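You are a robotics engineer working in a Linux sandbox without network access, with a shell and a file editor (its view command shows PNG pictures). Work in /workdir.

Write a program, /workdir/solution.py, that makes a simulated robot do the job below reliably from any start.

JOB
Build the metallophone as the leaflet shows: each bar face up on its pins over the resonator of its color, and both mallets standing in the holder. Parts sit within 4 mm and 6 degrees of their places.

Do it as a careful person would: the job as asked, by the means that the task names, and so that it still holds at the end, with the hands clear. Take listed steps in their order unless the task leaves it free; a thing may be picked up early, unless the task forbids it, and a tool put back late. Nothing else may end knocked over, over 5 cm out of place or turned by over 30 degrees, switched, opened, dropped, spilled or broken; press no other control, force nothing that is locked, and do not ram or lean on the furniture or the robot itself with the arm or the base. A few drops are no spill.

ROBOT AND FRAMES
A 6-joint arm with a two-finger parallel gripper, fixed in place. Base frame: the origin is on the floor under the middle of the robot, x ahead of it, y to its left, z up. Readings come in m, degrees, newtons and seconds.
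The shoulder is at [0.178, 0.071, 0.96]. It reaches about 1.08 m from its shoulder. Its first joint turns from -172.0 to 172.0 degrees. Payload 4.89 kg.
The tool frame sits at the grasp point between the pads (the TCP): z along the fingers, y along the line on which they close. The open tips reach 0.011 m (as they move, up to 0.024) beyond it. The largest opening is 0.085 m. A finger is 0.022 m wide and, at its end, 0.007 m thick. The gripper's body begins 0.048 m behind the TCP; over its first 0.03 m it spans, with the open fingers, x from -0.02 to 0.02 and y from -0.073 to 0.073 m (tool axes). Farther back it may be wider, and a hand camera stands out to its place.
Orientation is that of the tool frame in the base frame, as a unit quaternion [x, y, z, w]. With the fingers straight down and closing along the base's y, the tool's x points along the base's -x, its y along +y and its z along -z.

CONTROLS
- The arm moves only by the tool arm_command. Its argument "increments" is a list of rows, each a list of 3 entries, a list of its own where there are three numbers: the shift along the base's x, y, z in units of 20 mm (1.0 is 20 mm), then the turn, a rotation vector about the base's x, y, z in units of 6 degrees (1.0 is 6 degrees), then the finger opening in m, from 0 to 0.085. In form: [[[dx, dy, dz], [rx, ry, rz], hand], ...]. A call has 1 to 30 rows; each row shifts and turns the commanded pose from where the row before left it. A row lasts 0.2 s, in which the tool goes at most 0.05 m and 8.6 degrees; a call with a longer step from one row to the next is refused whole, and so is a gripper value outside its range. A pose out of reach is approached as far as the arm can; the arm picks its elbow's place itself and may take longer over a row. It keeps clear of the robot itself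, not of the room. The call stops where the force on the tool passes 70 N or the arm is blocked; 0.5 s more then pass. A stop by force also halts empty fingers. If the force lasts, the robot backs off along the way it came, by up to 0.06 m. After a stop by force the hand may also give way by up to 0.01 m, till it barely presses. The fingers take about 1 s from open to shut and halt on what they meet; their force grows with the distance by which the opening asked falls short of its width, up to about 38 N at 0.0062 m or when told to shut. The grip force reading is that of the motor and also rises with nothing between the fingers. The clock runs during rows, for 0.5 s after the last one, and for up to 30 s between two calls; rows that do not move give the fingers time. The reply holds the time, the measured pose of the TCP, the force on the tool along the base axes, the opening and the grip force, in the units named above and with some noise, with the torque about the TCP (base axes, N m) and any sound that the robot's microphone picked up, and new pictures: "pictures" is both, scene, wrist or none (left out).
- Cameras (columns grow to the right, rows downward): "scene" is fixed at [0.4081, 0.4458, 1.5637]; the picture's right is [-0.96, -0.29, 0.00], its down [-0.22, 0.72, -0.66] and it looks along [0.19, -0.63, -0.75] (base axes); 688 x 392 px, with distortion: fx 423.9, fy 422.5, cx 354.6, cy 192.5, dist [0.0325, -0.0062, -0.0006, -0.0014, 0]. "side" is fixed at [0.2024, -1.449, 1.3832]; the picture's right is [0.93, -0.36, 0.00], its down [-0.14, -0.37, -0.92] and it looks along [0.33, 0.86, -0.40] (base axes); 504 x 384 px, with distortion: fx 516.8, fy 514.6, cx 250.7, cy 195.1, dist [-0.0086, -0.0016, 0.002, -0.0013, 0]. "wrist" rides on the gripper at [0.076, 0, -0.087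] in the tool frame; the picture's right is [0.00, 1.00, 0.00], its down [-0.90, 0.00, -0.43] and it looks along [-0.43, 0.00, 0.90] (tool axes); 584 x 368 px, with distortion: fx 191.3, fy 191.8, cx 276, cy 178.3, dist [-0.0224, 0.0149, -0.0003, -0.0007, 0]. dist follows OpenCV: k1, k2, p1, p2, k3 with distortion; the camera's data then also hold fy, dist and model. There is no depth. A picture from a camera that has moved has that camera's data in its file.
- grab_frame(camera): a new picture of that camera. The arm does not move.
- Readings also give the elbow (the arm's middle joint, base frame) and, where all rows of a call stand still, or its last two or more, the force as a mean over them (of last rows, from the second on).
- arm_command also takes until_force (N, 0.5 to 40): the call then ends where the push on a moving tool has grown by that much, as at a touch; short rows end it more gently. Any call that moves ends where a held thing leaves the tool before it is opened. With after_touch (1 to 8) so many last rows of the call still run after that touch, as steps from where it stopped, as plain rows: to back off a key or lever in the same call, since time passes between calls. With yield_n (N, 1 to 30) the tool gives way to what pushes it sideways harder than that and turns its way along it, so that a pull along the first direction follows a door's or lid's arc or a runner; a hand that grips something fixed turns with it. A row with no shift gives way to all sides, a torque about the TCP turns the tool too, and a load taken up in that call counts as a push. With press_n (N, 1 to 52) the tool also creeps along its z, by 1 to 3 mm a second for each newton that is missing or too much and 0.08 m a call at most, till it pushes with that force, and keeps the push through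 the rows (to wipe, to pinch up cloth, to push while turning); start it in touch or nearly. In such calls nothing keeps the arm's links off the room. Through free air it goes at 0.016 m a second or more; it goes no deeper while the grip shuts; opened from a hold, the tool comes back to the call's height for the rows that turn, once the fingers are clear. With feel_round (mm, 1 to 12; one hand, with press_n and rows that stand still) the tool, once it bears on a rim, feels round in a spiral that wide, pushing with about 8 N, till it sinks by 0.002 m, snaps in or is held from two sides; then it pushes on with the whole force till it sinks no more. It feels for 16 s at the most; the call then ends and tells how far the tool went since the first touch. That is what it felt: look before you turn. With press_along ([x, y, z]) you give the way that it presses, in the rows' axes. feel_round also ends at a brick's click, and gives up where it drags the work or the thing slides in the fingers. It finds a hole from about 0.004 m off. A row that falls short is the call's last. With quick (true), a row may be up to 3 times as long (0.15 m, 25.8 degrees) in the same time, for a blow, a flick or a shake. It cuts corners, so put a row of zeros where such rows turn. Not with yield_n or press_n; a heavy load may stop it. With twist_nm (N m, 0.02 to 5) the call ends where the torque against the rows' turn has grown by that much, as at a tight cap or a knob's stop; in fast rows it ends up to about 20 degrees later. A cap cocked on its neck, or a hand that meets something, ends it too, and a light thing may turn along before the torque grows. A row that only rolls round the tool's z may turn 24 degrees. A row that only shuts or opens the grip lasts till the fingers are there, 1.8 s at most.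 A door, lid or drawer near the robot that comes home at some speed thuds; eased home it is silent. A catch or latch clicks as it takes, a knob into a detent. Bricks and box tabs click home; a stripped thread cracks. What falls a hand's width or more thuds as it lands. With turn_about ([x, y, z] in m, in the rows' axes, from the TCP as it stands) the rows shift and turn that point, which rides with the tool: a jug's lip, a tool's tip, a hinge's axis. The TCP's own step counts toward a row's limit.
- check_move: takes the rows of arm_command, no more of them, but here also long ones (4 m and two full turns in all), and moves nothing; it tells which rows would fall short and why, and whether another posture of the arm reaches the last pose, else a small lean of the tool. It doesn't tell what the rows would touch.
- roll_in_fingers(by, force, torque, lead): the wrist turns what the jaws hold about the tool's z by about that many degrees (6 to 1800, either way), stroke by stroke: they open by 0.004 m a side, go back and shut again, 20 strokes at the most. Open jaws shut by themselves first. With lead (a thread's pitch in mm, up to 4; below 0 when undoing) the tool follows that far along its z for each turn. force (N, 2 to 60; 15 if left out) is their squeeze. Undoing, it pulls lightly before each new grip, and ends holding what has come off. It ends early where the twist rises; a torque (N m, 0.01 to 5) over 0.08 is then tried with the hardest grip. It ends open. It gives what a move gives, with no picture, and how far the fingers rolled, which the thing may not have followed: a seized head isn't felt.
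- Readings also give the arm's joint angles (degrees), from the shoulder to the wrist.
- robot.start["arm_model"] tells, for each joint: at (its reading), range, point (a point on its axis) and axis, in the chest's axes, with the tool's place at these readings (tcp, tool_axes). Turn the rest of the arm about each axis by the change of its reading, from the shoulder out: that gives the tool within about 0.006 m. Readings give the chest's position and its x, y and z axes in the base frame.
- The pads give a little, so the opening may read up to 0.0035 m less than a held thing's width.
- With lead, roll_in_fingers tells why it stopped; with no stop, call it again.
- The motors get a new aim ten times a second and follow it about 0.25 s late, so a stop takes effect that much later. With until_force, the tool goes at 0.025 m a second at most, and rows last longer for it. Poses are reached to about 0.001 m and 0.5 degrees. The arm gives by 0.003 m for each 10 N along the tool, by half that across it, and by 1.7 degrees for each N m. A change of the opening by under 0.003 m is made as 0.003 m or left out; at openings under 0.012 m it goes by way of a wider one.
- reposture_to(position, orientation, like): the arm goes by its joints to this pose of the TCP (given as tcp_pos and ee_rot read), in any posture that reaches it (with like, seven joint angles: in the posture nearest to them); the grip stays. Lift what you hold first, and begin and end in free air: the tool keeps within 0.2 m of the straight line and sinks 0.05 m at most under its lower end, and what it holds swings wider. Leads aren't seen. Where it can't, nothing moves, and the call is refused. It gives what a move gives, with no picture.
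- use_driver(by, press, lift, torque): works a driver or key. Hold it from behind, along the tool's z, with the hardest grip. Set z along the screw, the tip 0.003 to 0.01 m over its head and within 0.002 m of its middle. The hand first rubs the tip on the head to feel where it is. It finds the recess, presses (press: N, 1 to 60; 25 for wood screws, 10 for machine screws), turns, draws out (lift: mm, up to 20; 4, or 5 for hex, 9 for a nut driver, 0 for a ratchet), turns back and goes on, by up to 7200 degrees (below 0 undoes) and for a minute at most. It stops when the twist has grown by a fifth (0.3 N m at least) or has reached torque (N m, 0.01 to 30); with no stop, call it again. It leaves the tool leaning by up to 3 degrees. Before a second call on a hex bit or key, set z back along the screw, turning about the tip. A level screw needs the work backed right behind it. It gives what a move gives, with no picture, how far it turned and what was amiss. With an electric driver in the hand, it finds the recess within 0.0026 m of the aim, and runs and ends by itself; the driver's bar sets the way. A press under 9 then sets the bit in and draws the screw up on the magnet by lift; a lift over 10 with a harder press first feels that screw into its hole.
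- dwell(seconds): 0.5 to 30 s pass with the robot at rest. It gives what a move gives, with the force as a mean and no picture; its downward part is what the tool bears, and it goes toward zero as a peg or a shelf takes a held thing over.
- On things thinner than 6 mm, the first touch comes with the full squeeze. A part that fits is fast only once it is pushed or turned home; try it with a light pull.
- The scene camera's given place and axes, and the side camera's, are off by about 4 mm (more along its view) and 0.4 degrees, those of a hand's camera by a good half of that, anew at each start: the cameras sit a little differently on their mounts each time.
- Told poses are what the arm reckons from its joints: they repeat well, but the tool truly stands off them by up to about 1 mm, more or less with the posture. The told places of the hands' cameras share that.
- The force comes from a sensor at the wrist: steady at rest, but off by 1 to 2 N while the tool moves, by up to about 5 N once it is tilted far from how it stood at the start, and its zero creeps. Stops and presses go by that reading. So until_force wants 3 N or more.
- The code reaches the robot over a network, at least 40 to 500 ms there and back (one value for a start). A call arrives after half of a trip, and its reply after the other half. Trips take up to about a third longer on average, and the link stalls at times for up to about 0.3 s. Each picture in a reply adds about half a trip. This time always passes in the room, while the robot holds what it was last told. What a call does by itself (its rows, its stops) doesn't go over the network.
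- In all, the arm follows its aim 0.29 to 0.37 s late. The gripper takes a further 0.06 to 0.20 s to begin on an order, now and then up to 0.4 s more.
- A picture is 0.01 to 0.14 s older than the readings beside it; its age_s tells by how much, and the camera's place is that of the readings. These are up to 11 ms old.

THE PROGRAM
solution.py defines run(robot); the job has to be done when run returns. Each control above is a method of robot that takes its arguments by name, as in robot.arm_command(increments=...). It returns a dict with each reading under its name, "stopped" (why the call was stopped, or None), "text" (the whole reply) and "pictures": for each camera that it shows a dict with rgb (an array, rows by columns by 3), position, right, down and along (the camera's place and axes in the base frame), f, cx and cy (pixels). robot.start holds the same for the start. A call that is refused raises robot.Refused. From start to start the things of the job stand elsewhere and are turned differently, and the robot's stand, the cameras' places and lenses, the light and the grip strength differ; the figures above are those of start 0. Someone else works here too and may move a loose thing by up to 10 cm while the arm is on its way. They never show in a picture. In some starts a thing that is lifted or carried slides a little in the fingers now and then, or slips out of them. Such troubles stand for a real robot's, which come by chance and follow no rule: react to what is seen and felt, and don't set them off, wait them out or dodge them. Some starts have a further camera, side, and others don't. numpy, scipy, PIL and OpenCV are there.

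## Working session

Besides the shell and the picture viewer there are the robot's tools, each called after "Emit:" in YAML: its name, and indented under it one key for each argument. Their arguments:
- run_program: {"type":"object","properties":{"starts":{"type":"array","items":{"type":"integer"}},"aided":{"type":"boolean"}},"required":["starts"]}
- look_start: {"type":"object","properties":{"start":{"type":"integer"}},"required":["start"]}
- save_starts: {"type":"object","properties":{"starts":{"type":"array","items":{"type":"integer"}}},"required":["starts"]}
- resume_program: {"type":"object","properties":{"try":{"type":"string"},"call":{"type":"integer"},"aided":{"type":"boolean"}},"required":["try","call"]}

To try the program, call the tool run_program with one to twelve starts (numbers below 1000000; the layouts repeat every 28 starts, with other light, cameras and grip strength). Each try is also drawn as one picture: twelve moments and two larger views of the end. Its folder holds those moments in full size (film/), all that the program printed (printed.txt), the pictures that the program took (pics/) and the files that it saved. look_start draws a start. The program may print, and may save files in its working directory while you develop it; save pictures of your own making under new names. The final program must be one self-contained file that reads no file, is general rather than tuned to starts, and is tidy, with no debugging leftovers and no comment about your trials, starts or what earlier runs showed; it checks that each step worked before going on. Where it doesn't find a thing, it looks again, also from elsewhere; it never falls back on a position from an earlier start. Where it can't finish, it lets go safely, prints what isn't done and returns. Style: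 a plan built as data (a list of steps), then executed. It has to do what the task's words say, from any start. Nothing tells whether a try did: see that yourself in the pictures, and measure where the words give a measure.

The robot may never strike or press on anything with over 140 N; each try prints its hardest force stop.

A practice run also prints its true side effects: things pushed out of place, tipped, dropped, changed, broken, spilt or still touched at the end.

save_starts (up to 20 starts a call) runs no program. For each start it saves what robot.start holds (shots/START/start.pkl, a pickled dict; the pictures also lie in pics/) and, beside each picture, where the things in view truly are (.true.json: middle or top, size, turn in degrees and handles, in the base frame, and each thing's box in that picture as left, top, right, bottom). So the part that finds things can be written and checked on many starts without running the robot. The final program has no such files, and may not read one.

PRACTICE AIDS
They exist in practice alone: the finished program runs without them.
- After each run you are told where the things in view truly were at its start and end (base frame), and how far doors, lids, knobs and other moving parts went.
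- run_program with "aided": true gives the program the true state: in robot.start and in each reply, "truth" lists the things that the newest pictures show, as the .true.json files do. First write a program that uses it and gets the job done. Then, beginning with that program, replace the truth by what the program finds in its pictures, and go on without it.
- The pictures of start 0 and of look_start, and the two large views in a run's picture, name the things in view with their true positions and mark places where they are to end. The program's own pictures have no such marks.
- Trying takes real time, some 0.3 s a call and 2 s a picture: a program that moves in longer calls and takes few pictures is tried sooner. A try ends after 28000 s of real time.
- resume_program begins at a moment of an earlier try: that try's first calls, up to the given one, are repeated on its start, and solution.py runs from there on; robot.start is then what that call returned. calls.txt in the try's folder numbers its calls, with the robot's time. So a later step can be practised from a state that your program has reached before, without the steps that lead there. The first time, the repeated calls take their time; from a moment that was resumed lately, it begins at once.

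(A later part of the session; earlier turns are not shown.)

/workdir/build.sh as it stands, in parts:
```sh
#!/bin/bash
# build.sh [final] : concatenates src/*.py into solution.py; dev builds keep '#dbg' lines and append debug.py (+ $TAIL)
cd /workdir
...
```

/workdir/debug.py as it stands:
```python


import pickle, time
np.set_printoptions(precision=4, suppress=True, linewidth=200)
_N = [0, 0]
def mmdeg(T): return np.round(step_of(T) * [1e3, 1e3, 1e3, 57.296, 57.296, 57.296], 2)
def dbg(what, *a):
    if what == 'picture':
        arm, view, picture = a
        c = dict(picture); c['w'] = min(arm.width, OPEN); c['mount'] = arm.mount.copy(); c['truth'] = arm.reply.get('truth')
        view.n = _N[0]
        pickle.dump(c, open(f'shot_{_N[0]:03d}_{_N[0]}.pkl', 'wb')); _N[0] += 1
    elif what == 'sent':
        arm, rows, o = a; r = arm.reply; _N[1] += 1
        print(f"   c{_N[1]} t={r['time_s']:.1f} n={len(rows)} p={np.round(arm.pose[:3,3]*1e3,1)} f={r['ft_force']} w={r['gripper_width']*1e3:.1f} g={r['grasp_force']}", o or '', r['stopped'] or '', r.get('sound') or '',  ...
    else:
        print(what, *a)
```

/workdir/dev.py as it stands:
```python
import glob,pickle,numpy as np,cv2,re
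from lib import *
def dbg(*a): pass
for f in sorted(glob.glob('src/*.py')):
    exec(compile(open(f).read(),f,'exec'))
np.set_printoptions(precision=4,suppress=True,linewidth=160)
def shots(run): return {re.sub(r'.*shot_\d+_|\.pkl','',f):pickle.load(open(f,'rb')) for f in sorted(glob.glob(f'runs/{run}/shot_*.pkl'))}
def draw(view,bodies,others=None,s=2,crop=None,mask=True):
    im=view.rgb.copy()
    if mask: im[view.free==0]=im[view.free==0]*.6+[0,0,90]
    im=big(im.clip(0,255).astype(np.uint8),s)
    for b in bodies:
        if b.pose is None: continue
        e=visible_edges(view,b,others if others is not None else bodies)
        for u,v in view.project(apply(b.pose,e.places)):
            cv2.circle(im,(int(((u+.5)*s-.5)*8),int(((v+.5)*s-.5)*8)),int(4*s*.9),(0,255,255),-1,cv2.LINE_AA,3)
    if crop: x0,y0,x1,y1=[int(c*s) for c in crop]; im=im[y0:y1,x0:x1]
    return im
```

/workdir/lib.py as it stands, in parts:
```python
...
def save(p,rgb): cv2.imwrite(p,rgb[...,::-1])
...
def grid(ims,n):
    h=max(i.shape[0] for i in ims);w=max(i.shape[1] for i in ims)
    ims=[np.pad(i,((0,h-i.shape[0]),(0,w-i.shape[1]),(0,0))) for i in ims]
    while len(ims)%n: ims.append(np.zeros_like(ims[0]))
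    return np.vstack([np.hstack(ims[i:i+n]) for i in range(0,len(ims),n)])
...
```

Emit:
run_program:
  starts: [13,18,38,20,9,23]
  aided: true

```text
start 13: the program ran to its end; ended at 40 s after 20 calls; force stops 0; side effects: none; picture: runs/007_start13/film.png
truly, at the start (base frame, m): pin rail middle [0.66, -0.17, 0.765], turned -90.0 degrees; pin rail middle [0.715, -0.17, 0.765], turned -90.0 degrees; low c tone bar middle [0.818, 0.16, 0.76], turned -90.0 degrees; red resonator middle [0.828, -0.466, 0.788], turned -90.0 degrees; d tone bar middle [0.65, 0.16, 0.76], turned -90.0 degrees; orange resonator middle [0.768, -0.526, 0.784], turned -90.0 degrees; e tone bar middle [0.93, 0.16, 0.76], turned -90.0 degrees; yellow resonator middle [0.828, -0.586, 0.78], turned -90.0 degrees; f tone bar middle [0.706, 0.16, 0.76], turned -90.0 degrees; green resonator middle [0.768, -0.406, 0.778], turned -90.0 degrees; g tone bar middle [0.65, -0.5, 0.76], turned -90.0 degrees; blue resonator middle [0.768, -0.586, 0.775], turned -90.0 degrees; a tone bar middle [0.874, 0.16, 0.76], turned -90.0 degrees; purple resonator middle [0.828, -0.526, 0.772], turned -90.0 degrees; b tone bar middle [0.762, 0.16, 0.76], turned -90.0 degrees; pink resonator middle [0.768, -0.466, 0.769], turned -90.0 degrees
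truly, at the end (base frame, m): pin rail middle [0.66, -0.17, 0.765], turned -90.0 degrees; pin rail middle [0.715, -0.17, 0.765], turned -90.0 degrees; low c tone bar middle [0.818, 0.16, 0.76], turned -90.0 degrees; red resonator middle [0.828, -0.466, 0.788], turned -90.0 degrees; d tone bar middle [0.65, 0.16, 0.76], turned -90.0 degrees; orange resonator middle [0.768, -0.526, 0.784], turned -90.0 degrees; e tone bar middle [0.93, 0.16, 0.76], turned -90.0 degrees; yellow resonator middle [0.828, -0.586, 0.78], turned -90.0 degrees; f tone bar middle [0.706, 0.16, 0.76], turned -90.0 degrees; green resonator middle [0.768, -0.406, 0.778], turned -90.0 degrees; g tone bar middle [0.65, -0.5, 0.76], turned -90.0 degrees; blue resonator middle [0.768, -0.586, 0.775], turned -90.0 degrees; a tone bar middle [0.874, 0.16, 0.76], turned -90.0 degrees; purple resonator middle [0.828, -0.526, 0.772], turned -90.0 degrees; b tone bar middle [0.762, 0.16, 0.76], turned -90.0 degrees; pink resonator middle [0.768, -0.466, 0.769], turned -90.0 degrees
0.08  0.   -0.23 -0.11] [ 1.1514  0.4303 -0.0798]
0.22518810847591547 82.44392255885059 0.5778833827011548
   c7 t=14.9 n=13 p=[719.8 -30.4 919.1] f=[-0.5, 0.8, -0.2] w=85.3 g=0.1    
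   c8 t=15.8 n=1 p=[719.9 -30.4 919.3] f=[0.1, 0.5, -0.1] w=85.3 g=0.1 {'pictures': 'wrist'}   pic4
[-7.2, 28.7, 0.0, 90.5, 122.0, 109.9, 82.3] [ 0.11 -0.12 -0.24 -0.24 -0.12  0.04] [ 1.1849  0.9808 -0.2119]
0.00020611112103650938 -24.223214595785088 0.6052258267331786
   c9 t=19.2 n=13 p=[ 720.4 -149.1  938.8] f=[0.1, -0.2, -0.2] w=85.3 g=0.1    
   c10 t=20.2 n=1 p=[ 720.4 -149.   938.5] f=[0.0, -0.1, 0.1] w=85.3 g=0.0 {'pictures': 'wrist'}   pic5
[-24.3, 28.4, 0.0, 84.6, 112.9, 90.0, -24.3] [-0.33  0.56  0.35 -0.11  0.11  0.  ] [ 1.1256  0.5646 -0.0519]
0.0029323103175313116 -47.04450490741897 0.7155864876230971
   c11 t=22.8 n=9 p=[ 690.2 -480.4  938.6] f=[0.1, -0.3, -0.4] w=85.3 g=0.0    
   c12 t=23.7 n=1 p=[ 690.3 -480.2  938.6] f=[0.0, 0.1, -0.1] w=85.3 g=0.0 {'pictures': 'wrist'}   pic6
[-47.1, 44.4, 0.0, 57.7, 102.1, 90.0, -47.1] [-0.27  0.01  0.51 -0.11  0.    0.  ] [ 1.0681  0.8131 -0.2149]
0.1992751500760122 -41.315292948837495 0.7281274974870229
   c13 t=25.3 n=4 p=[ 820.1 -448.8  938.6] f=[0.4, -0.6, -0.8] w=85.3 g=0.0    
   c14 t=26.3 n=1 p=[ 819.8 -449.2  938.6] f=[0.0, -1.0, -1.1] w=85.3 g=0.0 {'pictures': 'wrist'}   pic7
[-43.1, 49.6, 0.0, 54.4, 119.0, 76.6, -41.4] [ 0.57  0.16  0.07  0.09 -0.04 -0.13] [ 0.7839  0.1601 -0.0576]
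0.501570840343903 -124.38411298247858 0.7689113766728907
   c15 t=29.7 n=13 p=[ 850.  -230.5  888.9] f=[0.0, -0.6, -1.3] w=85.3 g=0.1    
   c16 t=30.6 n=1 p=[ 849.8 -230.4  889. ] f=[-0.2, -1.0, -0.5] w=85.3 g=0.1 {'pictures': 'wrist'}   pic8
[-31.9, 57.9, 0.0, 40.0, 84.2, 68.9, -124.2] [ 0.41 -0.38 -0.14  0.05  0.01  0.24] [ 1.3807  0.1649 -0.147 ]
0.6050125984604096 -18.77123558191647 0.6387604336477519
   c17 t=34.0 n=13 p=[ 910.3 -149.7  919.4] f=[0.8, -1.3, -1.9] w=85.3 g=0.0    
   c18 t=35.0 n=1 p=[ 910.3 -149.8  919.5] f=[0.6, -1.3, -1.7] w=85.3 g=0.0 {'pictures': 'wrist'}   pic9
[-22.7, 43.8, 0.0, 77.4, 154.1, 76.9, -19.0] [-0.05  0.46 -0.4  -0.25 -0.06 -0.04] [ 0.9066  0.4579 -0.2443]
0.3362488705012013 82.40637531741854 0.755743572144883
   c19 t=38.6 n=14 p=[909.9 -69.1 900.3] f=[-0.5, 0.9, -0.4] w=85.3 g=0.1    
   c20 t=39.5 n=1 p=[909.9 -69.5 899.9] f=[-0.6, 0.7, 0.0] w=85.3 g=0.0 {'pictures': 'wrist'}   pic10
[-6.9, 56.5, 0.0, 45.4, 105.3, 114.8, 82.2] [ 0.52  0.02 -1.26 -0.18  0.01 -0.04] [ 1.0176  1.0042 -0.1792]

start 18: the program ran to its end; ended at 38 s after 20 calls; force stops 0; side effects: none; picture: runs/007_start18/film.png
truly, at the start (base frame, m): pin rail middle [0.61, -0.22, 0.765], turned -90.0 degrees; pin rail middle [0.665, -0.22, 0.765], turned -90.0 degrees; low c tone bar middle [0.768, 0.11, 0.76], turned -90.0 degrees; red resonator middle [0.606, -0.439, 0.788], turned 180.0 degrees; d tone bar middle [0.6, 0.11, 0.76], turned -90.0 degrees; orange resonator middle [0.718, -0.576, 0.784], turned -90.0 degrees; e tone bar middle [0.88, 0.11, 0.76], turned -90.0 degrees; yellow resonator middle [0.778, -0.636, 0.78], turned -90.0 degrees; f tone bar middle [0.656, 0.11, 0.76], turned -90.0 degrees; green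 resonator middle [0.718, -0.456, 0.778], turned -90.0 degrees; g tone bar middle [0.6, -0.55, 0.76], turned -90.0 degrees; blue resonator middle [0.71, -0.636, 0.775], turned -100.0 degrees; a tone bar middle [0.824, 0.11, 0.76], turned -90.0 degrees; purple resonator middle [0.77, -0.548, 0.772], turned 16.0 degrees; b tone bar middle [0.712, 0.11, 0.76], turned -90.0 degrees; pink resonator middle [0.718, -0.516, 0.769], turned -90.0 degrees
truly, at the end (base frame, m): pin rail middle [0.61, -0.22, 0.765], turned -90.0 degrees; pin rail middle [0.665, -0.22, 0.765], turned -90.0 degrees; low c tone bar middle [0.768, 0.11, 0.76], turned -90.0 degrees; red resonator middle [0.606, -0.439, 0.788], turned 180.0 degrees; d tone bar middle [0.6, 0.11, 0.76], turned -90.0 degrees; orange resonator middle [0.718, -0.576, 0.784], turned -90.0 degrees; e tone bar middle [0.88, 0.11, 0.76], turned -90.0 degrees; yellow resonator middle [0.778, -0.636, 0.78], turned -90.0 degrees; f tone bar middle [0.656, 0.11, 0.76], turned -90.0 degrees; green resonator middle [0.718, -0.456, 0.778], turned -90.0 degrees; g tone bar middle [0.6, -0.55, 0.76], turned -90.0 degrees; blue resonator middle [0.71, -0.636, 0.775], turned -100.0 degrees; a tone bar middle [0.824, 0.11, 0.76], turned -90.0 degrees; purple resonator middle [0.77, -0.548, 0.772], turned 16.0 degrees; b tone bar middle [0.712, 0.11, 0.76], turned -90.0 degrees; pink resonator middle [0.718, -0.516, 0.769], turned -90.0 degrees
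0.81 0.11 0.11 0.11] [-0.6243 -0.5172 -0.0081]
0.21835734810930016 76.79985659429877 0.5266206265565796
   c7 t=13.0 n=13 p=[669.8 -79.3 918.8] f=[-0.2, 1.2, 0.3] w=85.1 g=0.0    
   c8 t=14.0 n=1 p=[669.8 -79.3 918.7] f=[-0.4, 1.2, 0.1] w=85.1 g=0.1 {'pictures': 'wrist'}   pic4
[-12.3, 23.0, 0.0, 99.8, 127.3, 109.6, 76.9] [ 0.73 -0.04  0.1  -0.01 -0.03 -0.08] [-0.4407 -0.5449 -0.0475]
0.0004980457609782418 -30.201167521279707 0.572209072259776
   c9 t=17.4 n=13 p=[ 669.7 -198.5  938.7] f=[0.2, 0.6, -0.3] w=85.1 g=0.1    
   c10 t=18.3 n=1 p=[ 669.7 -198.5  938.7] f=[-0.2, 0.4, -0.4] w=85.1 g=0.0 {'pictures': 'wrist'}   pic5
[-29.9, 24.1, 0.0, 91.2, 115.1, 90.2, -29.8] [0.68 1.42 0.24 0.11 0.23 0.23] [-0.7761 -0.5836  0.0606]
0.00445874254750815 -52.24076396550065 0.7094719011691685
   c11 t=20.9 n=9 p=[ 639.6 -529.2  938.2] f=[-0.7, -0.1, -0.2] w=85.1 g=0.1    
   c12 t=21.9 n=1 p=[ 639.8 -529.1  938.3] f=[-0.5, 0.4, -0.4] w=85.1 g=0.0 {'pictures': 'wrist'}   pic6
[-52.1, 43.3, 0.0, 60.0, 103.4, 90.0, -51.9] [-0.1   0.93  0.62  0.23 -0.11  0.23] [-0.4958 -0.5718  0.18  ]
0.2003059616564963 -46.40085469331579 0.7173699776381809
   c13 t=23.5 n=4 p=[ 770.6 -499.   938.4] f=[-0.3, -0.2, -1.4] w=85.1 g=0.1    
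   c14 t=24.4 n=1 p=[ 770.2 -499.5  938.8] f=[-0.5, -0.1, -1.1] w=85.1 g=0.0 {'pictures': 'wrist'}   pic7
[-48.1, 48.0, 0.0, 57.1, 118.6, 75.3, -46.5] [ 0.41  0.31  0.4  -0.04  0.08 -0.23] [-0.95   -0.7877 -0.1182]
0.4760238621353715 -129.3104238078242 0.7465329332052206
   c15 t=27.9 n=13 p=[ 799.4 -279.4  888.6] f=[-1.1, -0.5, -0.1] w=85.1 g=0.0    
   c16 t=28.8 n=1 p=[ 799.4 -279.6  888.6] f=[-1.4, -0.6, -0.5] w=85.1 g=0.0 {'pictures': 'wrist'}   pic8
[-36.5, 53.3, 0.0, 48.3, 86.2, 70.1, -129.3] [-0.17  0.67  0.31  0.18  0.01  0.04] [-0.9699 -0.9167  0.0909]
0.6051223707037708 -23.54883007794525 0.6017691306193647
   c17 t=32.2 n=13 p=[ 859.1 -198.9  919.1] f=[-1.4, -0.6, -1.5] w=85.1 g=0.0    
   c18 t=33.2 n=1 p=[ 859.1 -199.   919.3] f=[-1.4, -0.7, -1.0] w=85.1 g=0.0 {'pictures': 'wrist'}   pic9
[-27.9, 39.4, 0.0, 85.3, 156.5, 74.3, -23.6] [ 0.82  1.33 -0.35 -0.03 -0.02 -0.11] [-0.9782 -0.5689 -0.3841]
0.3307942911092949 77.99400173553721 0.7053178583834631
   c19 t=36.8 n=14 p=[ 859.3 -119.   899.1] f=[-0.4, 0.6, 1.0] w=85.1 g=0.0    
   c20 t=37.7 n=1 p=[ 859.3 -119.2  899.2] f=[-0.4, 0.6, 0.7] w=85.1 g=0.1 {'pictures': 'wrist'}   pic10
[-10.9, 48.7, 0.0, 60.6, 114.3, 114.3, 77.9] [ 0.77 -0.37 -0.8   0.04  0.27 -0.18] [-0.6717 -0.3665 -0.1945]

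start 38: the program ran to its end; ended at 39 s after 20 calls; force stops 0; side effects: none; picture: runs/007_start38/film.png
truly, at the start (base frame, m): pin rail middle [0.616, -0.12, 0.765], turned -82.0 degrees; pin rail middle [0.715, -0.12, 0.765], turned -90.0 degrees; low c tone bar middle [0.818, 0.21, 0.76], turned -90.0 degrees; red resonator middle [0.822, -0.429, 0.788], turned 95.0 degrees; d tone bar middle [0.65, 0.21, 0.76], turned -90.0 degrees; orange resonator middle [0.768, -0.476, 0.784], turned -90.0 degrees; e tone bar middle [0.93, 0.21, 0.76], turned -90.0 degrees; yellow resonator middle [0.828, -0.536, 0.78], turned -90.0 degrees; f tone bar middle [0.706, 0.21, 0.76], turned -90.0 degrees; green resonator middle [0.838, -0.355, 0.778], turned 117.0 degrees; g tone bar middle [0.65, -0.45, 0.76], turned -90.0 degrees; blue resonator middle [0.768, -0.536, 0.775], turned -90.0 degrees; a tone bar middle [0.874, 0.21, 0.76], turned -90.0 degrees; purple resonator middle [0.828, -0.476, 0.772], turned -90.0 degrees; b tone bar middle [0.762, 0.21, 0.76], turned -90.0 degrees; pink resonator middle [0.663, -0.335, 0.769], turned -5.0 degrees
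truly, at the end (base frame, m): pin rail middle [0.616, -0.12, 0.765], turned -82.0 degrees; pin rail middle [0.715, -0.12, 0.765], turned -90.0 degrees; low c tone bar middle [0.818, 0.21, 0.76], turned -90.0 degrees; red resonator middle [0.822, -0.429, 0.788], turned 95.0 degrees; d tone bar middle [0.65, 0.21, 0.76], turned -90.0 degrees; orange resonator middle [0.768, -0.476, 0.784], turned -90.0 degrees; e tone bar middle [0.93, 0.21, 0.76], turned -90.0 degrees; yellow resonator middle [0.828, -0.536, 0.78], turned -90.0 degrees; f tone bar middle [0.706, 0.21, 0.76], turned -90.0 degrees; green resonator middle [0.838, -0.355, 0.778], turned 117.0 degrees; g tone bar middle [0.65, -0.45, 0.76], turned -90.0 degrees; blue resonator middle [0.768, -0.536, 0.775], turned -90.0 degrees; a tone bar middle [0.874, 0.21, 0.76], turned -90.0 degrees; purple resonator middle [0.828, -0.476, 0.772], turned -90.0 degrees; b tone bar middle [0.762, 0.21, 0.76], turned -90.0 degrees; pink resonator middle [0.663, -0.335, 0.769], turned -5.0 degrees
1, 4.3] [ 0.62  0.98 -0.11  0.11  0.    0.11] [-1.2176  1.0765 -0.2892]
0.23199059097131747 87.10325360767212 0.5843396672050288
   c7 t=14.2 n=13 p=[719.2  20.8 919.7] f=[-0.9, 0.6, 0.3] w=85.1 g=0.1    
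   c8 t=15.2 n=1 p=[719.2  21.  919.8] f=[-0.8, 0.7, 0.2] w=85.1 g=0.0 {'pictures': 'wrist'}   pic4
[-2.8, 29.5, 0.0, 88.5, 118.8, 109.9, 87.0] [ 0.46 -0.41 -1.23  0.15  0.13 -0.11] [-0.8091  0.9501 -0.0989]
9.959138764099515e-05 -20.195837433931658 0.596402556699467
   c9 t=18.6 n=13 p=[720.  -98.9 939.8] f=[0.1, 0.5, -0.1] w=85.1 g=0.0    
   c10 t=19.6 n=1 p=[720.1 -98.8 939.9] f=[0.1, 0.5, -0.1] w=85.1 g=0.0 {'pictures': 'wrist'}   pic5
[-20.1, 27.2, 0.0, 86.3, 113.7, 90.1, -20.2] [ 0.39  0.82 -0.81  0.11 -0.23  0.  ] [-1.2884  0.6247 -0.1899]
0.0023334867496720866 -44.43321673817447 0.6873906508779737
   c11 t=22.3 n=9 p=[ 689.4 -430.   939.2] f=[-0.3, 0.0, 0.1] w=85.1 g=0.1    
   c12 t=23.2 n=1 p=[ 689.3 -429.7  939.3] f=[0.0, 0.2, 0.4] w=85.1 g=0.0 {'pictures': 'wrist'}   pic6
[-44.4, 40.2, 0.0, 65.0, 105.0, 90.1, -44.5] [ 0.58  0.81 -0.3  -0.11  0.23 -0.23] [-1.1756  1.1127 -0.1982]
0.19886371927284216 -38.627993780405774 0.7020591073289435
   c13 t=24.9 n=4 p=[ 820.  -398.8  939.6] f=[0.5, -0.4, 0.1] w=85.1 g=0.2    
   c14 t=25.9 n=1 p=[ 819.9 -399.1  939.9] f=[0.1, -0.4, 0.2] w=85.1 g=0.2 {'pictures': 'wrist'}   pic7
[-40.3, 45.9, 0.0, 61.1, 122.5, 77.2, -38.7] [ 0.03  0.72 -0.59 -0.11 -0.04  0.02] [-1.3286  0.9249 -0.5602]
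0.4382312532400834 -121.29661682230325 0.7501650686402733
   c15 t=29.3 n=13 p=[ 849.2 -179.3  889.5] f=[0.7, -0.2, 0.2] w=85.1 g=0.0    
   c16 t=30.3 n=1 p=[ 849.5 -179.5  889.2] f=[0.6, 0.0, 0.2] w=85.1 g=0.0 {'pictures': 'wrist'}   pic8
[-28.9, 54.6, 0.0, 46.5, 88.5, 68.2, -121.2] [-0.56  0.2  -0.69  0.18  0.01  0.04] [-0.9959  0.6129  0.0579]
0.6049732321084443 -15.545362007628567 0.6305346770268232
   c17 t=33.7 n=13 p=[909.5 -99.6 920.4] f=[0.4, -0.6, 0.4] w=85.1 g=0.1    
   c18 t=34.7 n=1 p=[909.5 -99.6 920.4] f=[0.5, -0.5, 0.1] w=85.1 g=0.0 {'pictures': 'wrist'}   pic9
[-18.8, 43.1, 0.0, 78.9, 155.4, 79.1, -15.8] [-0.04  0.74 -1.07 -0.21 -0.02 -0.29] [-1.0831  0.9407 -0.4016]
0.3416025912745102 86.14007589855785 0.7595188570805901
   c19 t=38.3 n=14 p=[909.3 -18.9 899.6] f=[-0.4, 0.7, -0.1] w=85.1 g=0.0    
   c20 t=39.3 n=1 p=[909.6 -19.1 899.9] f=[-0.6, 0.0, 0.3] w=85.1 g=0.0 {'pictures': 'wrist'}   pic10
[-3.5, 57.6, 0.0, 42.9, 102.0, 115.0, 86.2] [ 0.66 -0.43 -1.31  0.02  0.01  0.08] [-1.1349  1.1533 -0.3911]

start 20: the program ran to its end; ended at 36 s after 20 calls; force stops 0; side effects: none; picture: runs/007_start20/film.png
truly, at the start (base frame, m): pin rail middle [0.61, -0.07, 0.765], turned -90.0 degrees; pin rail middle [0.665, -0.07, 0.765], turned -90.0 degrees; low c tone bar middle [0.768, 0.26, 0.76], turned -90.0 degrees; red resonator middle [0.778, -0.366, 0.788], turned -90.0 degrees; d tone bar middle [0.6, 0.26, 0.76], turned -90.0 degrees; orange resonator middle [0.783, -0.478, 0.784], turned 107.0 degrees; e tone bar middle [0.88, 0.26, 0.76], turned -90.0 degrees; yellow resonator middle [0.784, -0.311, 0.78], turned -131.0 degrees; f tone bar middle [0.656, 0.26, 0.76], turned -90.0 degrees; green resonator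 middle [0.718, -0.306, 0.778], turned -90.0 degrees; g tone bar middle [0.6, -0.4, 0.76], turned -90.0 degrees; blue resonator middle [0.718, -0.486, 0.775], turned -90.0 degrees; a tone bar middle [0.824, 0.26, 0.76], turned -90.0 degrees; purple resonator middle [0.778, -0.426, 0.772], turned -90.0 degrees; b tone bar middle [0.712, 0.26, 0.76], turned -90.0 degrees; pink resonator middle [0.718, -0.366, 0.769], turned -90.0 degrees
truly, at the end (base frame, m): pin rail middle [0.61, -0.07, 0.765], turned -90.0 degrees; pin rail middle [0.665, -0.07, 0.765], turned -90.0 degrees; low c tone bar middle [0.768, 0.26, 0.76], turned -90.0 degrees; red resonator middle [0.778, -0.366, 0.788], turned -90.0 degrees; d tone bar middle [0.6, 0.26, 0.76], turned -90.0 degrees; orange resonator middle [0.783, -0.478, 0.784], turned 107.0 degrees; e tone bar middle [0.88, 0.26, 0.76], turned -90.0 degrees; yellow resonator middle [0.784, -0.311, 0.78], turned -131.0 degrees; f tone bar middle [0.656, 0.26, 0.76], turned -90.0 degrees; green resonator middle [0.718, -0.306, 0.778], turned -90.0 degrees; g tone bar middle [0.6, -0.4, 0.76], turned -90.0 degrees; blue resonator middle [0.718, -0.486, 0.775], turned -90.0 degrees; a tone bar middle [0.824, 0.26, 0.76], turned -90.0 degrees; purple resonator middle [0.778, -0.426, 0.772], turned -90.0 degrees; b tone bar middle [0.712, 0.26, 0.76], turned -90.0 degrees; pink resonator middle [0.718, -0.366, 0.769], turned -90.0 degrees
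 0.41  0.65 -0.57  0.   -0.23  0.  ] [-0.7066  0.8475 -0.0308]
0.24017428665112547 91.86909401015824 0.5475159639324297
   c7 t=12.1 n=13 p=[670.1  69.8 920. ] f=[0.7, -1.5, 0.8] w=85.1 g=0.0    
   c8 t=12.9 n=1 p=[669.8  70.1 920.4] f=[0.3, -1.2, 0.7] w=85.1 g=0.1 {'pictures': 'wrist'}   pic4
[1.7, 24.6, 0.0, 95.7, 119.5, 110.1, 91.8] [ 0.25  0.23 -1.33  0.07 -0.11 -0.09] [-0.2703  1.3923 -0.2335]
5.402874575287826e-05 -17.332557184965783 0.5441007654859534
   c9 t=16.2 n=13 p=[670.  -48.8 939.2] f=[0.5, -1.0, -0.2] w=85.1 g=0.1    
   c10 t=17.1 n=1 p=[670.2 -49.  939.4] f=[0.2, -0.3, -0.4] w=85.1 g=0.1 {'pictures': 'wrist'}   pic5
[-17.3, 20.4, 0.0, 96.4, 116.9, 90.2, -17.2] [-0.42  0.58 -0.73  0.23  0.    0.11] [-0.0836  0.9771  0.1277]
0.002321135372020684 -44.37430230908472 0.6209828673552994
   c11 t=19.7 n=9 p=[ 640.6 -379.7  939.5] f=[0.2, -0.8, -0.5] w=85.1 g=0.0    
   c12 t=20.5 n=1 p=[ 640.7 -379.2  939.7] f=[0.1, -0.3, -0.8] w=85.1 g=0.0 {'pictures': 'wrist'}   pic6
[-44.3, 30.6, 0.0, 81.1, 111.8, 90.1, -44.1] [-0.35  0.53 -0.74  0.23 -0.11  0.23] [-0.4508  0.7324  0.1448]
0.19880169893238708 -38.17057387931784 0.6352408335128276
   c13 t=22.0 n=4 p=[ 770.7 -348.8  940.3] f=[-0.6, -0.3, -1.0] w=85.1 g=0.1    
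   c14 t=22.9 n=1 p=[ 770.4 -349.1  940.1] f=[0.0, -0.7, -0.9] w=85.1 g=0.1 {'pictures': 'wrist'}   pic7
[-39.9, 36.5, 0.0, 77.7, 129.7, 77.3, -38.3] [-0.81  0.92 -0.88 -0.04 -0.04 -0.23] [-0.4383  0.7222  0.103 ]
0.43170844909043865 -119.740580573646 0.6873309049090185
   c15 t=26.2 n=13 p=[ 800.2 -129.5  890.6] f=[1.0, 0.1, -2.3] w=85.1 g=0.1    
   c16 t=27.1 n=1 p=[ 800.  -129.8  890.6] f=[1.0, 0.2, -1.8] w=85.1 g=0.2 {'pictures': 'wrist'}   pic8
[-27.4, 44.4, 0.0, 65.5, 98.0, 67.8, -119.7] [-0.85 -0.37 -1.32  0.33  0.01  0.01] [-0.0318  0.7128  0.0588]
0.6049564719094794 -13.20462536231171 0.5754481573194823
   c17 t=30.4 n=13 p=[860.3 -49.5 920.2] f=[-0.2, -0.1, -1.4] w=85.1 g=0.1    
   c18 t=31.2 n=1 p=[860.3 -49.5 920.2] f=[-0.5, -0.5, -1.7] w=85.1 g=0.2 {'pictures': 'wrist'}   pic9
[-16.0, 36.9, 0.0, 90.6, 161.6, 80.7, -13.4] [-0.3   0.76 -0.98 -0.18 -0.28 -0.18] [-0.6152  0.9596 -0.1253]
0.34768186820777963 89.86355073954954 0.7173794454420608
   c19 t=34.8 n=14 p=[859.8  31.1 900.8] f=[0.1, -1.7, 0.9] w=85.1 g=0.0    
   c20 t=35.6 n=1 p=[859.8  30.8 900.9] f=[0.4, -1.6, 0.8] w=85.1 g=0.2 {'pictures': 'wrist'}   pic10
[-0.1, 49.8, 0.0, 57.1, 107.0, 115.1, 90.0] [ 0.34  0.36 -2.09 -0.06 -0.07  0.1 ] [-0.0388  1.3905 -0.2501]

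start 9: the program ran to its end; ended at 44 s after 20 calls; force stops 0; side effects: none; picture: runs/007_start9/film.png
truly, at the start (base frame, m): pin rail middle [0.66, -0.12, 0.765], turned -90.0 degrees; pin rail middle [0.715, -0.12, 0.765], turned -90.0 degrees; low c tone bar middle [0.818, 0.21, 0.76], turned -90.0 degrees; red resonator middle [0.957, -0.17, 0.788], turned 92.0 degrees; d tone bar middle [0.65, 0.21, 0.76], turned -90.0 degrees; orange resonator middle [0.768, -0.476, 0.784], turned -90.0 degrees; e tone bar middle [0.93, 0.21, 0.76], turned -90.0 degrees; yellow resonator middle [0.828, -0.536, 0.78], turned -90.0 degrees; f tone bar middle [0.706, 0.21, 0.76], turned -90.0 degrees; green resonator middle [0.768, -0.356, 0.778], turned -90.0 degrees; g tone bar middle [0.666, -0.402, 0.759], turned 90.0 degrees; blue resonator middle [0.768, -0.536, 0.775], turned -90.0 degrees; a tone bar middle [0.874, 0.21, 0.76], turned -90.0 degrees; purple resonator middle [0.828, -0.476, 0.772], turned -90.0 degrees; b tone bar middle [0.762, 0.21, 0.76], turned -90.0 degrees; pink resonator middle [0.71, -0.549, 0.769], turned -89.0 degrees
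truly, at the end (base frame, m): pin rail middle [0.66, -0.12, 0.765], turned -90.0 degrees; pin rail middle [0.715, -0.12, 0.765], turned -90.0 degrees; low c tone bar middle [0.818, 0.21, 0.76], turned -90.0 degrees; red resonator middle [0.957, -0.17, 0.788], turned 92.0 degrees; d tone bar middle [0.65, 0.21, 0.76], turned -90.0 degrees; orange resonator middle [0.768, -0.476, 0.784], turned -90.0 degrees; e tone bar middle [0.93, 0.21, 0.76], turned -90.0 degrees; yellow resonator middle [0.828, -0.536, 0.78], turned -90.0 degrees; f tone bar middle [0.706, 0.21, 0.76], turned -90.0 degrees; green resonator middle [0.768, -0.356, 0.778], turned -90.0 degrees; g tone bar middle [0.666, -0.402, 0.759], turned 90.0 degrees; blue resonator middle [0.768, -0.536, 0.775], turned -90.0 degrees; a tone bar middle [0.874, 0.21, 0.76], turned -90.0 degrees; purple resonator middle [0.828, -0.476, 0.772], turned -90.0 degrees; b tone bar middle [0.762, 0.21, 0.76], turned -90.0 degrees; pink resonator middle [0.71, -0.549, 0.769], turned -89.0 degrees
4.2] [ 0.29 -0.13 -1.13  0.    0.11  0.11] [0.91   0.3726 0.1345]
0.23199059097131747 87.10325360767212 0.5843396672050288
   c7 t=15.3 n=13 p=[719.7  19.6 920.4] f=[0.1, 0.2, -0.5] w=85.1 g=0.0    
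   c8 t=16.5 n=1 p=[719.7  19.7 920.4] f=[0.3, -0.1, -0.6] w=85.1 g=0.2 {'pictures': 'wrist'}   pic4
[-2.8, 29.3, 0.0, 88.8, 119.0, 109.9, 87.0] [-0.33 -0.28 -1.24  0.07  0.05 -0.09] [ 0.9186  0.8087 -0.0248]
9.959138764099515e-05 -20.195837433931658 0.596402556699467
   c9 t=20.3 n=13 p=[719.5 -98.6 939.4] f=[-0.2, 0.3, -0.3] w=85.1 g=0.1    
   c10 t=21.5 n=1 p=[719.5 -98.4 939.5] f=[-0.1, 0.1, -0.2] w=85.1 g=0.1 {'pictures': 'wrist'}   pic5
[-20.1, 27.1, 0.0, 86.6, 113.7, 90.1, -20.3] [ 0.45  1.06 -0.36  0.11  0.   -0.11] [ 0.9534  0.2644 -0.1407]
0.0023334867496720866 -44.43321673817447 0.6873906508779737
   c11 t=24.4 n=9 p=[ 690.  -430.9  939.7] f=[-0.4, -0.2, -0.2] w=85.1 g=0.0    
   c12 t=25.8 n=1 p=[ 690.1 -430.   939.5] f=[-0.6, -0.2, -0.6] w=85.1 g=0.1 {'pictures': 'wrist'}   pic6
[-44.4, 39.9, 0.0, 65.6, 105.5, 90.2, -44.5] [-0.04  0.09 -0.76  0.23  0.11  0.  ] [0.9372 0.3934 0.1582]
0.19886371927284216 -38.627993780405774 0.7020591073289435
   c13 t=27.7 n=4 p=[ 820.5 -399.9  939.7] f=[-0.4, 0.3, 0.2] w=85.1 g=0.1    
   c14 t=28.9 n=1 p=[ 820.3 -400.2  939.7] f=[-0.5, -0.1, -0.1] w=85.1 g=0.1 {'pictures': 'wrist'}   pic7
[-40.4, 45.7, 0.0, 61.7, 122.9, 77.2, -38.8] [-0.23 -0.14 -0.2   0.09  0.08 -0.13] [ 0.7526  0.4598 -0.2333]
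0.4382312532400834 -121.29661682230325 0.7501650686402733
   c15 t=32.6 n=13 p=[ 850.1 -179.8  889.7] f=[-0.7, 0.3, 0.0] w=85.1 g=0.1    
   c16 t=33.9 n=1 p=[ 850.  -180.1  889.7] f=[-0.6, 0.0, 0.2] w=85.1 g=0.0 {'pictures': 'wrist'}   pic8
[-28.9, 54.3, 0.0, 47.0, 88.7, 68.2, -121.1] [-0.12 -0.16 -1.14  0.05  0.01  0.24] [0.9554 0.2252 0.1875]
0.6049732321084443 -15.545362007628567 0.6305346770268232
   c17 t=37.6 n=13 p=[910.1 -99.9 920.4] f=[-0.9, 0.5, 0.3] w=85.1 g=0.0    
   c18 t=38.8 n=1 p=[910.  -99.9 920.4] f=[-1.0, 0.4, 0.7] w=85.1 g=0.0 {'pictures': 'wrist'}   pic9
[-18.8, 42.9, 0.0, 79.3, 155.8, 79.4, -15.7] [-0.58  0.29 -0.97  0.07 -0.17 -0.14] [ 0.9245  0.3886 -0.0747]
0.3416025912745102 86.14007589855785 0.7595188570805901
   c19 t=42.8 n=14 p=[909.8 -19.9 900. ] f=[0.1, -0.1, -0.6] w=85.1 g=0.1    
   c20 t=43.9 n=1 p=[909.9 -20.  900.5] f=[-0.1, 0.0, -0.7] w=85.1 g=0.1 {'pictures': 'wrist'}   pic10
[-3.5, 57.2, 0.0, 43.6, 102.4, 114.9, 86.0] [-0.2   0.13 -1.13 -0.02  0.01 -0.08] [ 1.1304  0.6965 -0.4882]

start 23: the program ran to its end; ended at 41 s after 20 calls; force stops 0; side effects: none; picture: runs/007_start23/film.png
truly, at the start (base frame, m): pin rail middle [0.56, -0.07, 0.765], turned -90.0 degrees; pin rail middle [0.615, -0.07, 0.765], turned -90.0 degrees; low c tone bar middle [0.718, 0.26, 0.76], turned -90.0 degrees; red resonator middle [0.738, -0.359, 0.788], turned 38.0 degrees; d tone bar middle [0.55, 0.26, 0.76], turned -90.0 degrees; orange resonator middle [0.668, -0.426, 0.784], turned -90.0 degrees; e tone bar middle [0.83, 0.26, 0.76], turned -90.0 degrees; yellow resonator middle [0.728, -0.486, 0.78], turned -90.0 degrees; f tone bar middle [0.606, 0.26, 0.76], turned -90.0 degrees; green resonator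 middle [0.671, -0.328, 0.778], turned 80.0 degrees; g tone bar middle [0.55, -0.4, 0.76], turned -90.0 degrees; blue resonator middle [0.668, -0.486, 0.775], turned -90.0 degrees; a tone bar middle [0.774, 0.26, 0.76], turned -90.0 degrees; purple resonator middle [0.728, -0.426, 0.772], turned -90.0 degrees; b tone bar middle [0.662, 0.26, 0.76], turned -90.0 degrees; pink resonator middle [0.681, -0.377, 0.769], turned -7.0 degrees
truly, at the end (base frame, m): pin rail middle [0.56, -0.07, 0.765], turned -90.0 degrees; pin rail middle [0.615, -0.07, 0.765], turned -90.0 degrees; low c tone bar middle [0.718, 0.26, 0.76], turned -90.0 degrees; red resonator middle [0.738, -0.359, 0.788], turned 38.0 degrees; d tone bar middle [0.55, 0.26, 0.76], turned -90.0 degrees; orange resonator middle [0.668, -0.426, 0.784], turned -90.0 degrees; e tone bar middle [0.83, 0.26, 0.76], turned -90.0 degrees; yellow resonator middle [0.728, -0.486, 0.78], turned -90.0 degrees; f tone bar middle [0.606, 0.26, 0.76], turned -90.0 degrees; green resonator middle [0.671, -0.328, 0.778], turned 80.0 degrees; g tone bar middle [0.55, -0.4, 0.76], turned -90.0 degrees; blue resonator middle [0.668, -0.486, 0.775], turned -90.0 degrees; a tone bar middle [0.774, 0.26, 0.76], turned -90.0 degrees; purple resonator middle [0.728, -0.426, 0.772], turned -90.0 degrees; b tone bar middle [0.662, 0.26, 0.76], turned -90.0 degrees; pink resonator middle [0.681, -0.377, 0.769], turned -7.0 degrees
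7  0.08 -0.15 -0.11  0.11  0.11] [ 1.1294 -1.0164 -0.0485]
0.24048236779519022 92.03457543782099 0.5012318407226344
   c7 t=14.1 n=13 p=[619.3  70.5 920. ] f=[-1.7, -0.1, 0.7] w=85.1 g=0.1    
   c8 t=15.2 n=1 p=[619.3  70.6 919.9] f=[-2.0, -0.5, 0.3] w=85.1 g=0.0 {'pictures': 'wrist'}   pic4
[2.1, 18.5, 0.0, 104.7, 122.5, 110.1, 92.1] [ 0.6  -0.48 -1.07 -0.12 -0.11 -0.23] [ 1.3219 -0.6674 -0.1043]
7.623567131353143e-05 -18.890609804413426 0.49777492093845016
   c9 t=18.8 n=13 p=[619.7 -49.5 939.7] f=[-1.4, -0.1, 0.2] w=85.1 g=0.0    
   c10 t=19.8 n=1 p=[619.7 -49.3 939.5] f=[-1.5, -0.2, 0.3] w=85.1 g=0.1 {'pictures': 'wrist'}   pic5
[-18.9, 13.8, 0.0, 105.4, 119.3, 89.9, -18.8] [ 0.52  0.49 -0.54 -0.11 -0.23  0.  ] [ 1.0785 -0.9131 -0.0556]
0.0030467818681046113 -47.4970635693724 0.5818401728286519
   c11 t=22.6 n=9 p=[ 589.  -379.8  939.5] f=[-0.8, -0.2, 0.2] w=85.1 g=0.1    
   c12 t=23.6 n=1 p=[ 589.1 -379.3  939.7] f=[-1.0, -0.4, 0.8] w=85.1 g=0.0 {'pictures': 'wrist'}   pic6
[-47.6, 25.0, 0.0, 89.6, 114.5, 89.8, -47.4] [ 1.21  0.67 -0.77 -0.23 -0.11  0.23] [ 0.7855 -0.9349 -0.0252]
0.19920756444814885 -40.90913320243992 0.5931658264965773
   c13 t=25.7 n=4 p=[ 719.5 -349.3  939.8] f=[-1.6, 0.7, 0.3] w=85.1 g=0.1    
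   c14 t=26.8 n=1 p=[ 719.5 -349.6  940. ] f=[-1.0, 0.4, 0.2] w=85.1 g=0.1 {'pictures': 'wrist'}   pic7
[-42.7, 30.7, 0.0, 87.3, 133.0, 76.6, -41.1] [-0.1   0.64 -0.62 -0.04 -0.04 -0.23] [ 1.1796 -0.6559 -0.3835]
0.43984106958348146 -121.67157489677463 0.6411900673095532
   c15 t=30.4 n=13 p=[ 749.8 -129.3  889.7] f=[-0.3, -0.8, -0.7] w=85.1 g=0.1    
   c16 t=31.4 n=1 p=[ 749.9 -129.7  889.4] f=[-0.5, -0.6, -0.6] w=85.1 g=0.1 {'pictures': 'wrist'}   pic8
[-29.2, 37.9, 0.0, 76.9, 101.8, 68.3, -121.7] [ 0.26  0.33 -0.8  -0.   -0.16 -0.  ] [ 0.9717 -1.5717 -0.1808]
0.6049633867142364 -14.311665872705861 0.525215572537791
   c17 t=35.1 n=13 p=[809.  -49.9 920. ] f=[-2.1, 1.5, 0.3] w=85.1 g=0.0    
   c18 t=36.1 n=1 p=[809.3 -50.  920. ] f=[-1.5, 1.8, 0.2] w=85.1 g=0.0 {'pictures': 'wrist'}   pic9
[-17.2, 31.2, 0.0, 100.3, 165.0, 80.2, -14.2] [ 0.26  0.78 -1.39 -0.11  0.2   0.03] [ 0.6905 -0.816  -0.214 ]
0.3476660568095804 89.85445053378892 0.6686815247976303
   c19 t=39.9 n=14 p=[809.   30.9 900.3] f=[-1.8, 0.0, 0.6] w=85.1 g=0.0    
   c20 t=41.0 n=1 p=[809.   30.7 900.1] f=[-1.8, 0.1, 0.6] w=85.1 g=0.0 {'pictures': 'wrist'}   pic10
[0.0, 42.5, 0.0, 70.6, 113.3, 115.1, 89.7] [ 0.08 -0.43 -1.09 -0.21 -0.15 -0.2 ] [ 1.2715 -0.9652 -0.3465]
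```

```bash
cd /workdir && python - <<'E'
s=open('debug.py').read()
s=s.replace("_N = [0, 0]","_N = [0, 0]\ndef log(*a):\n    with open('log.txt', 'a') as f: print(*a, file=f)")
s=s.replace("        print(f\"   c","        log(f\"   c").replace("        print(what, *a)","        log(what, *a)")
open('debug.py','w').write(s)
E
python - <<'E'
from dev import *
sh=shots('007_start18')
save('v/a.png',grid([c['rgb'] for c in list(sh.values())[2:]],3))
E
```

```text
(no output)
```

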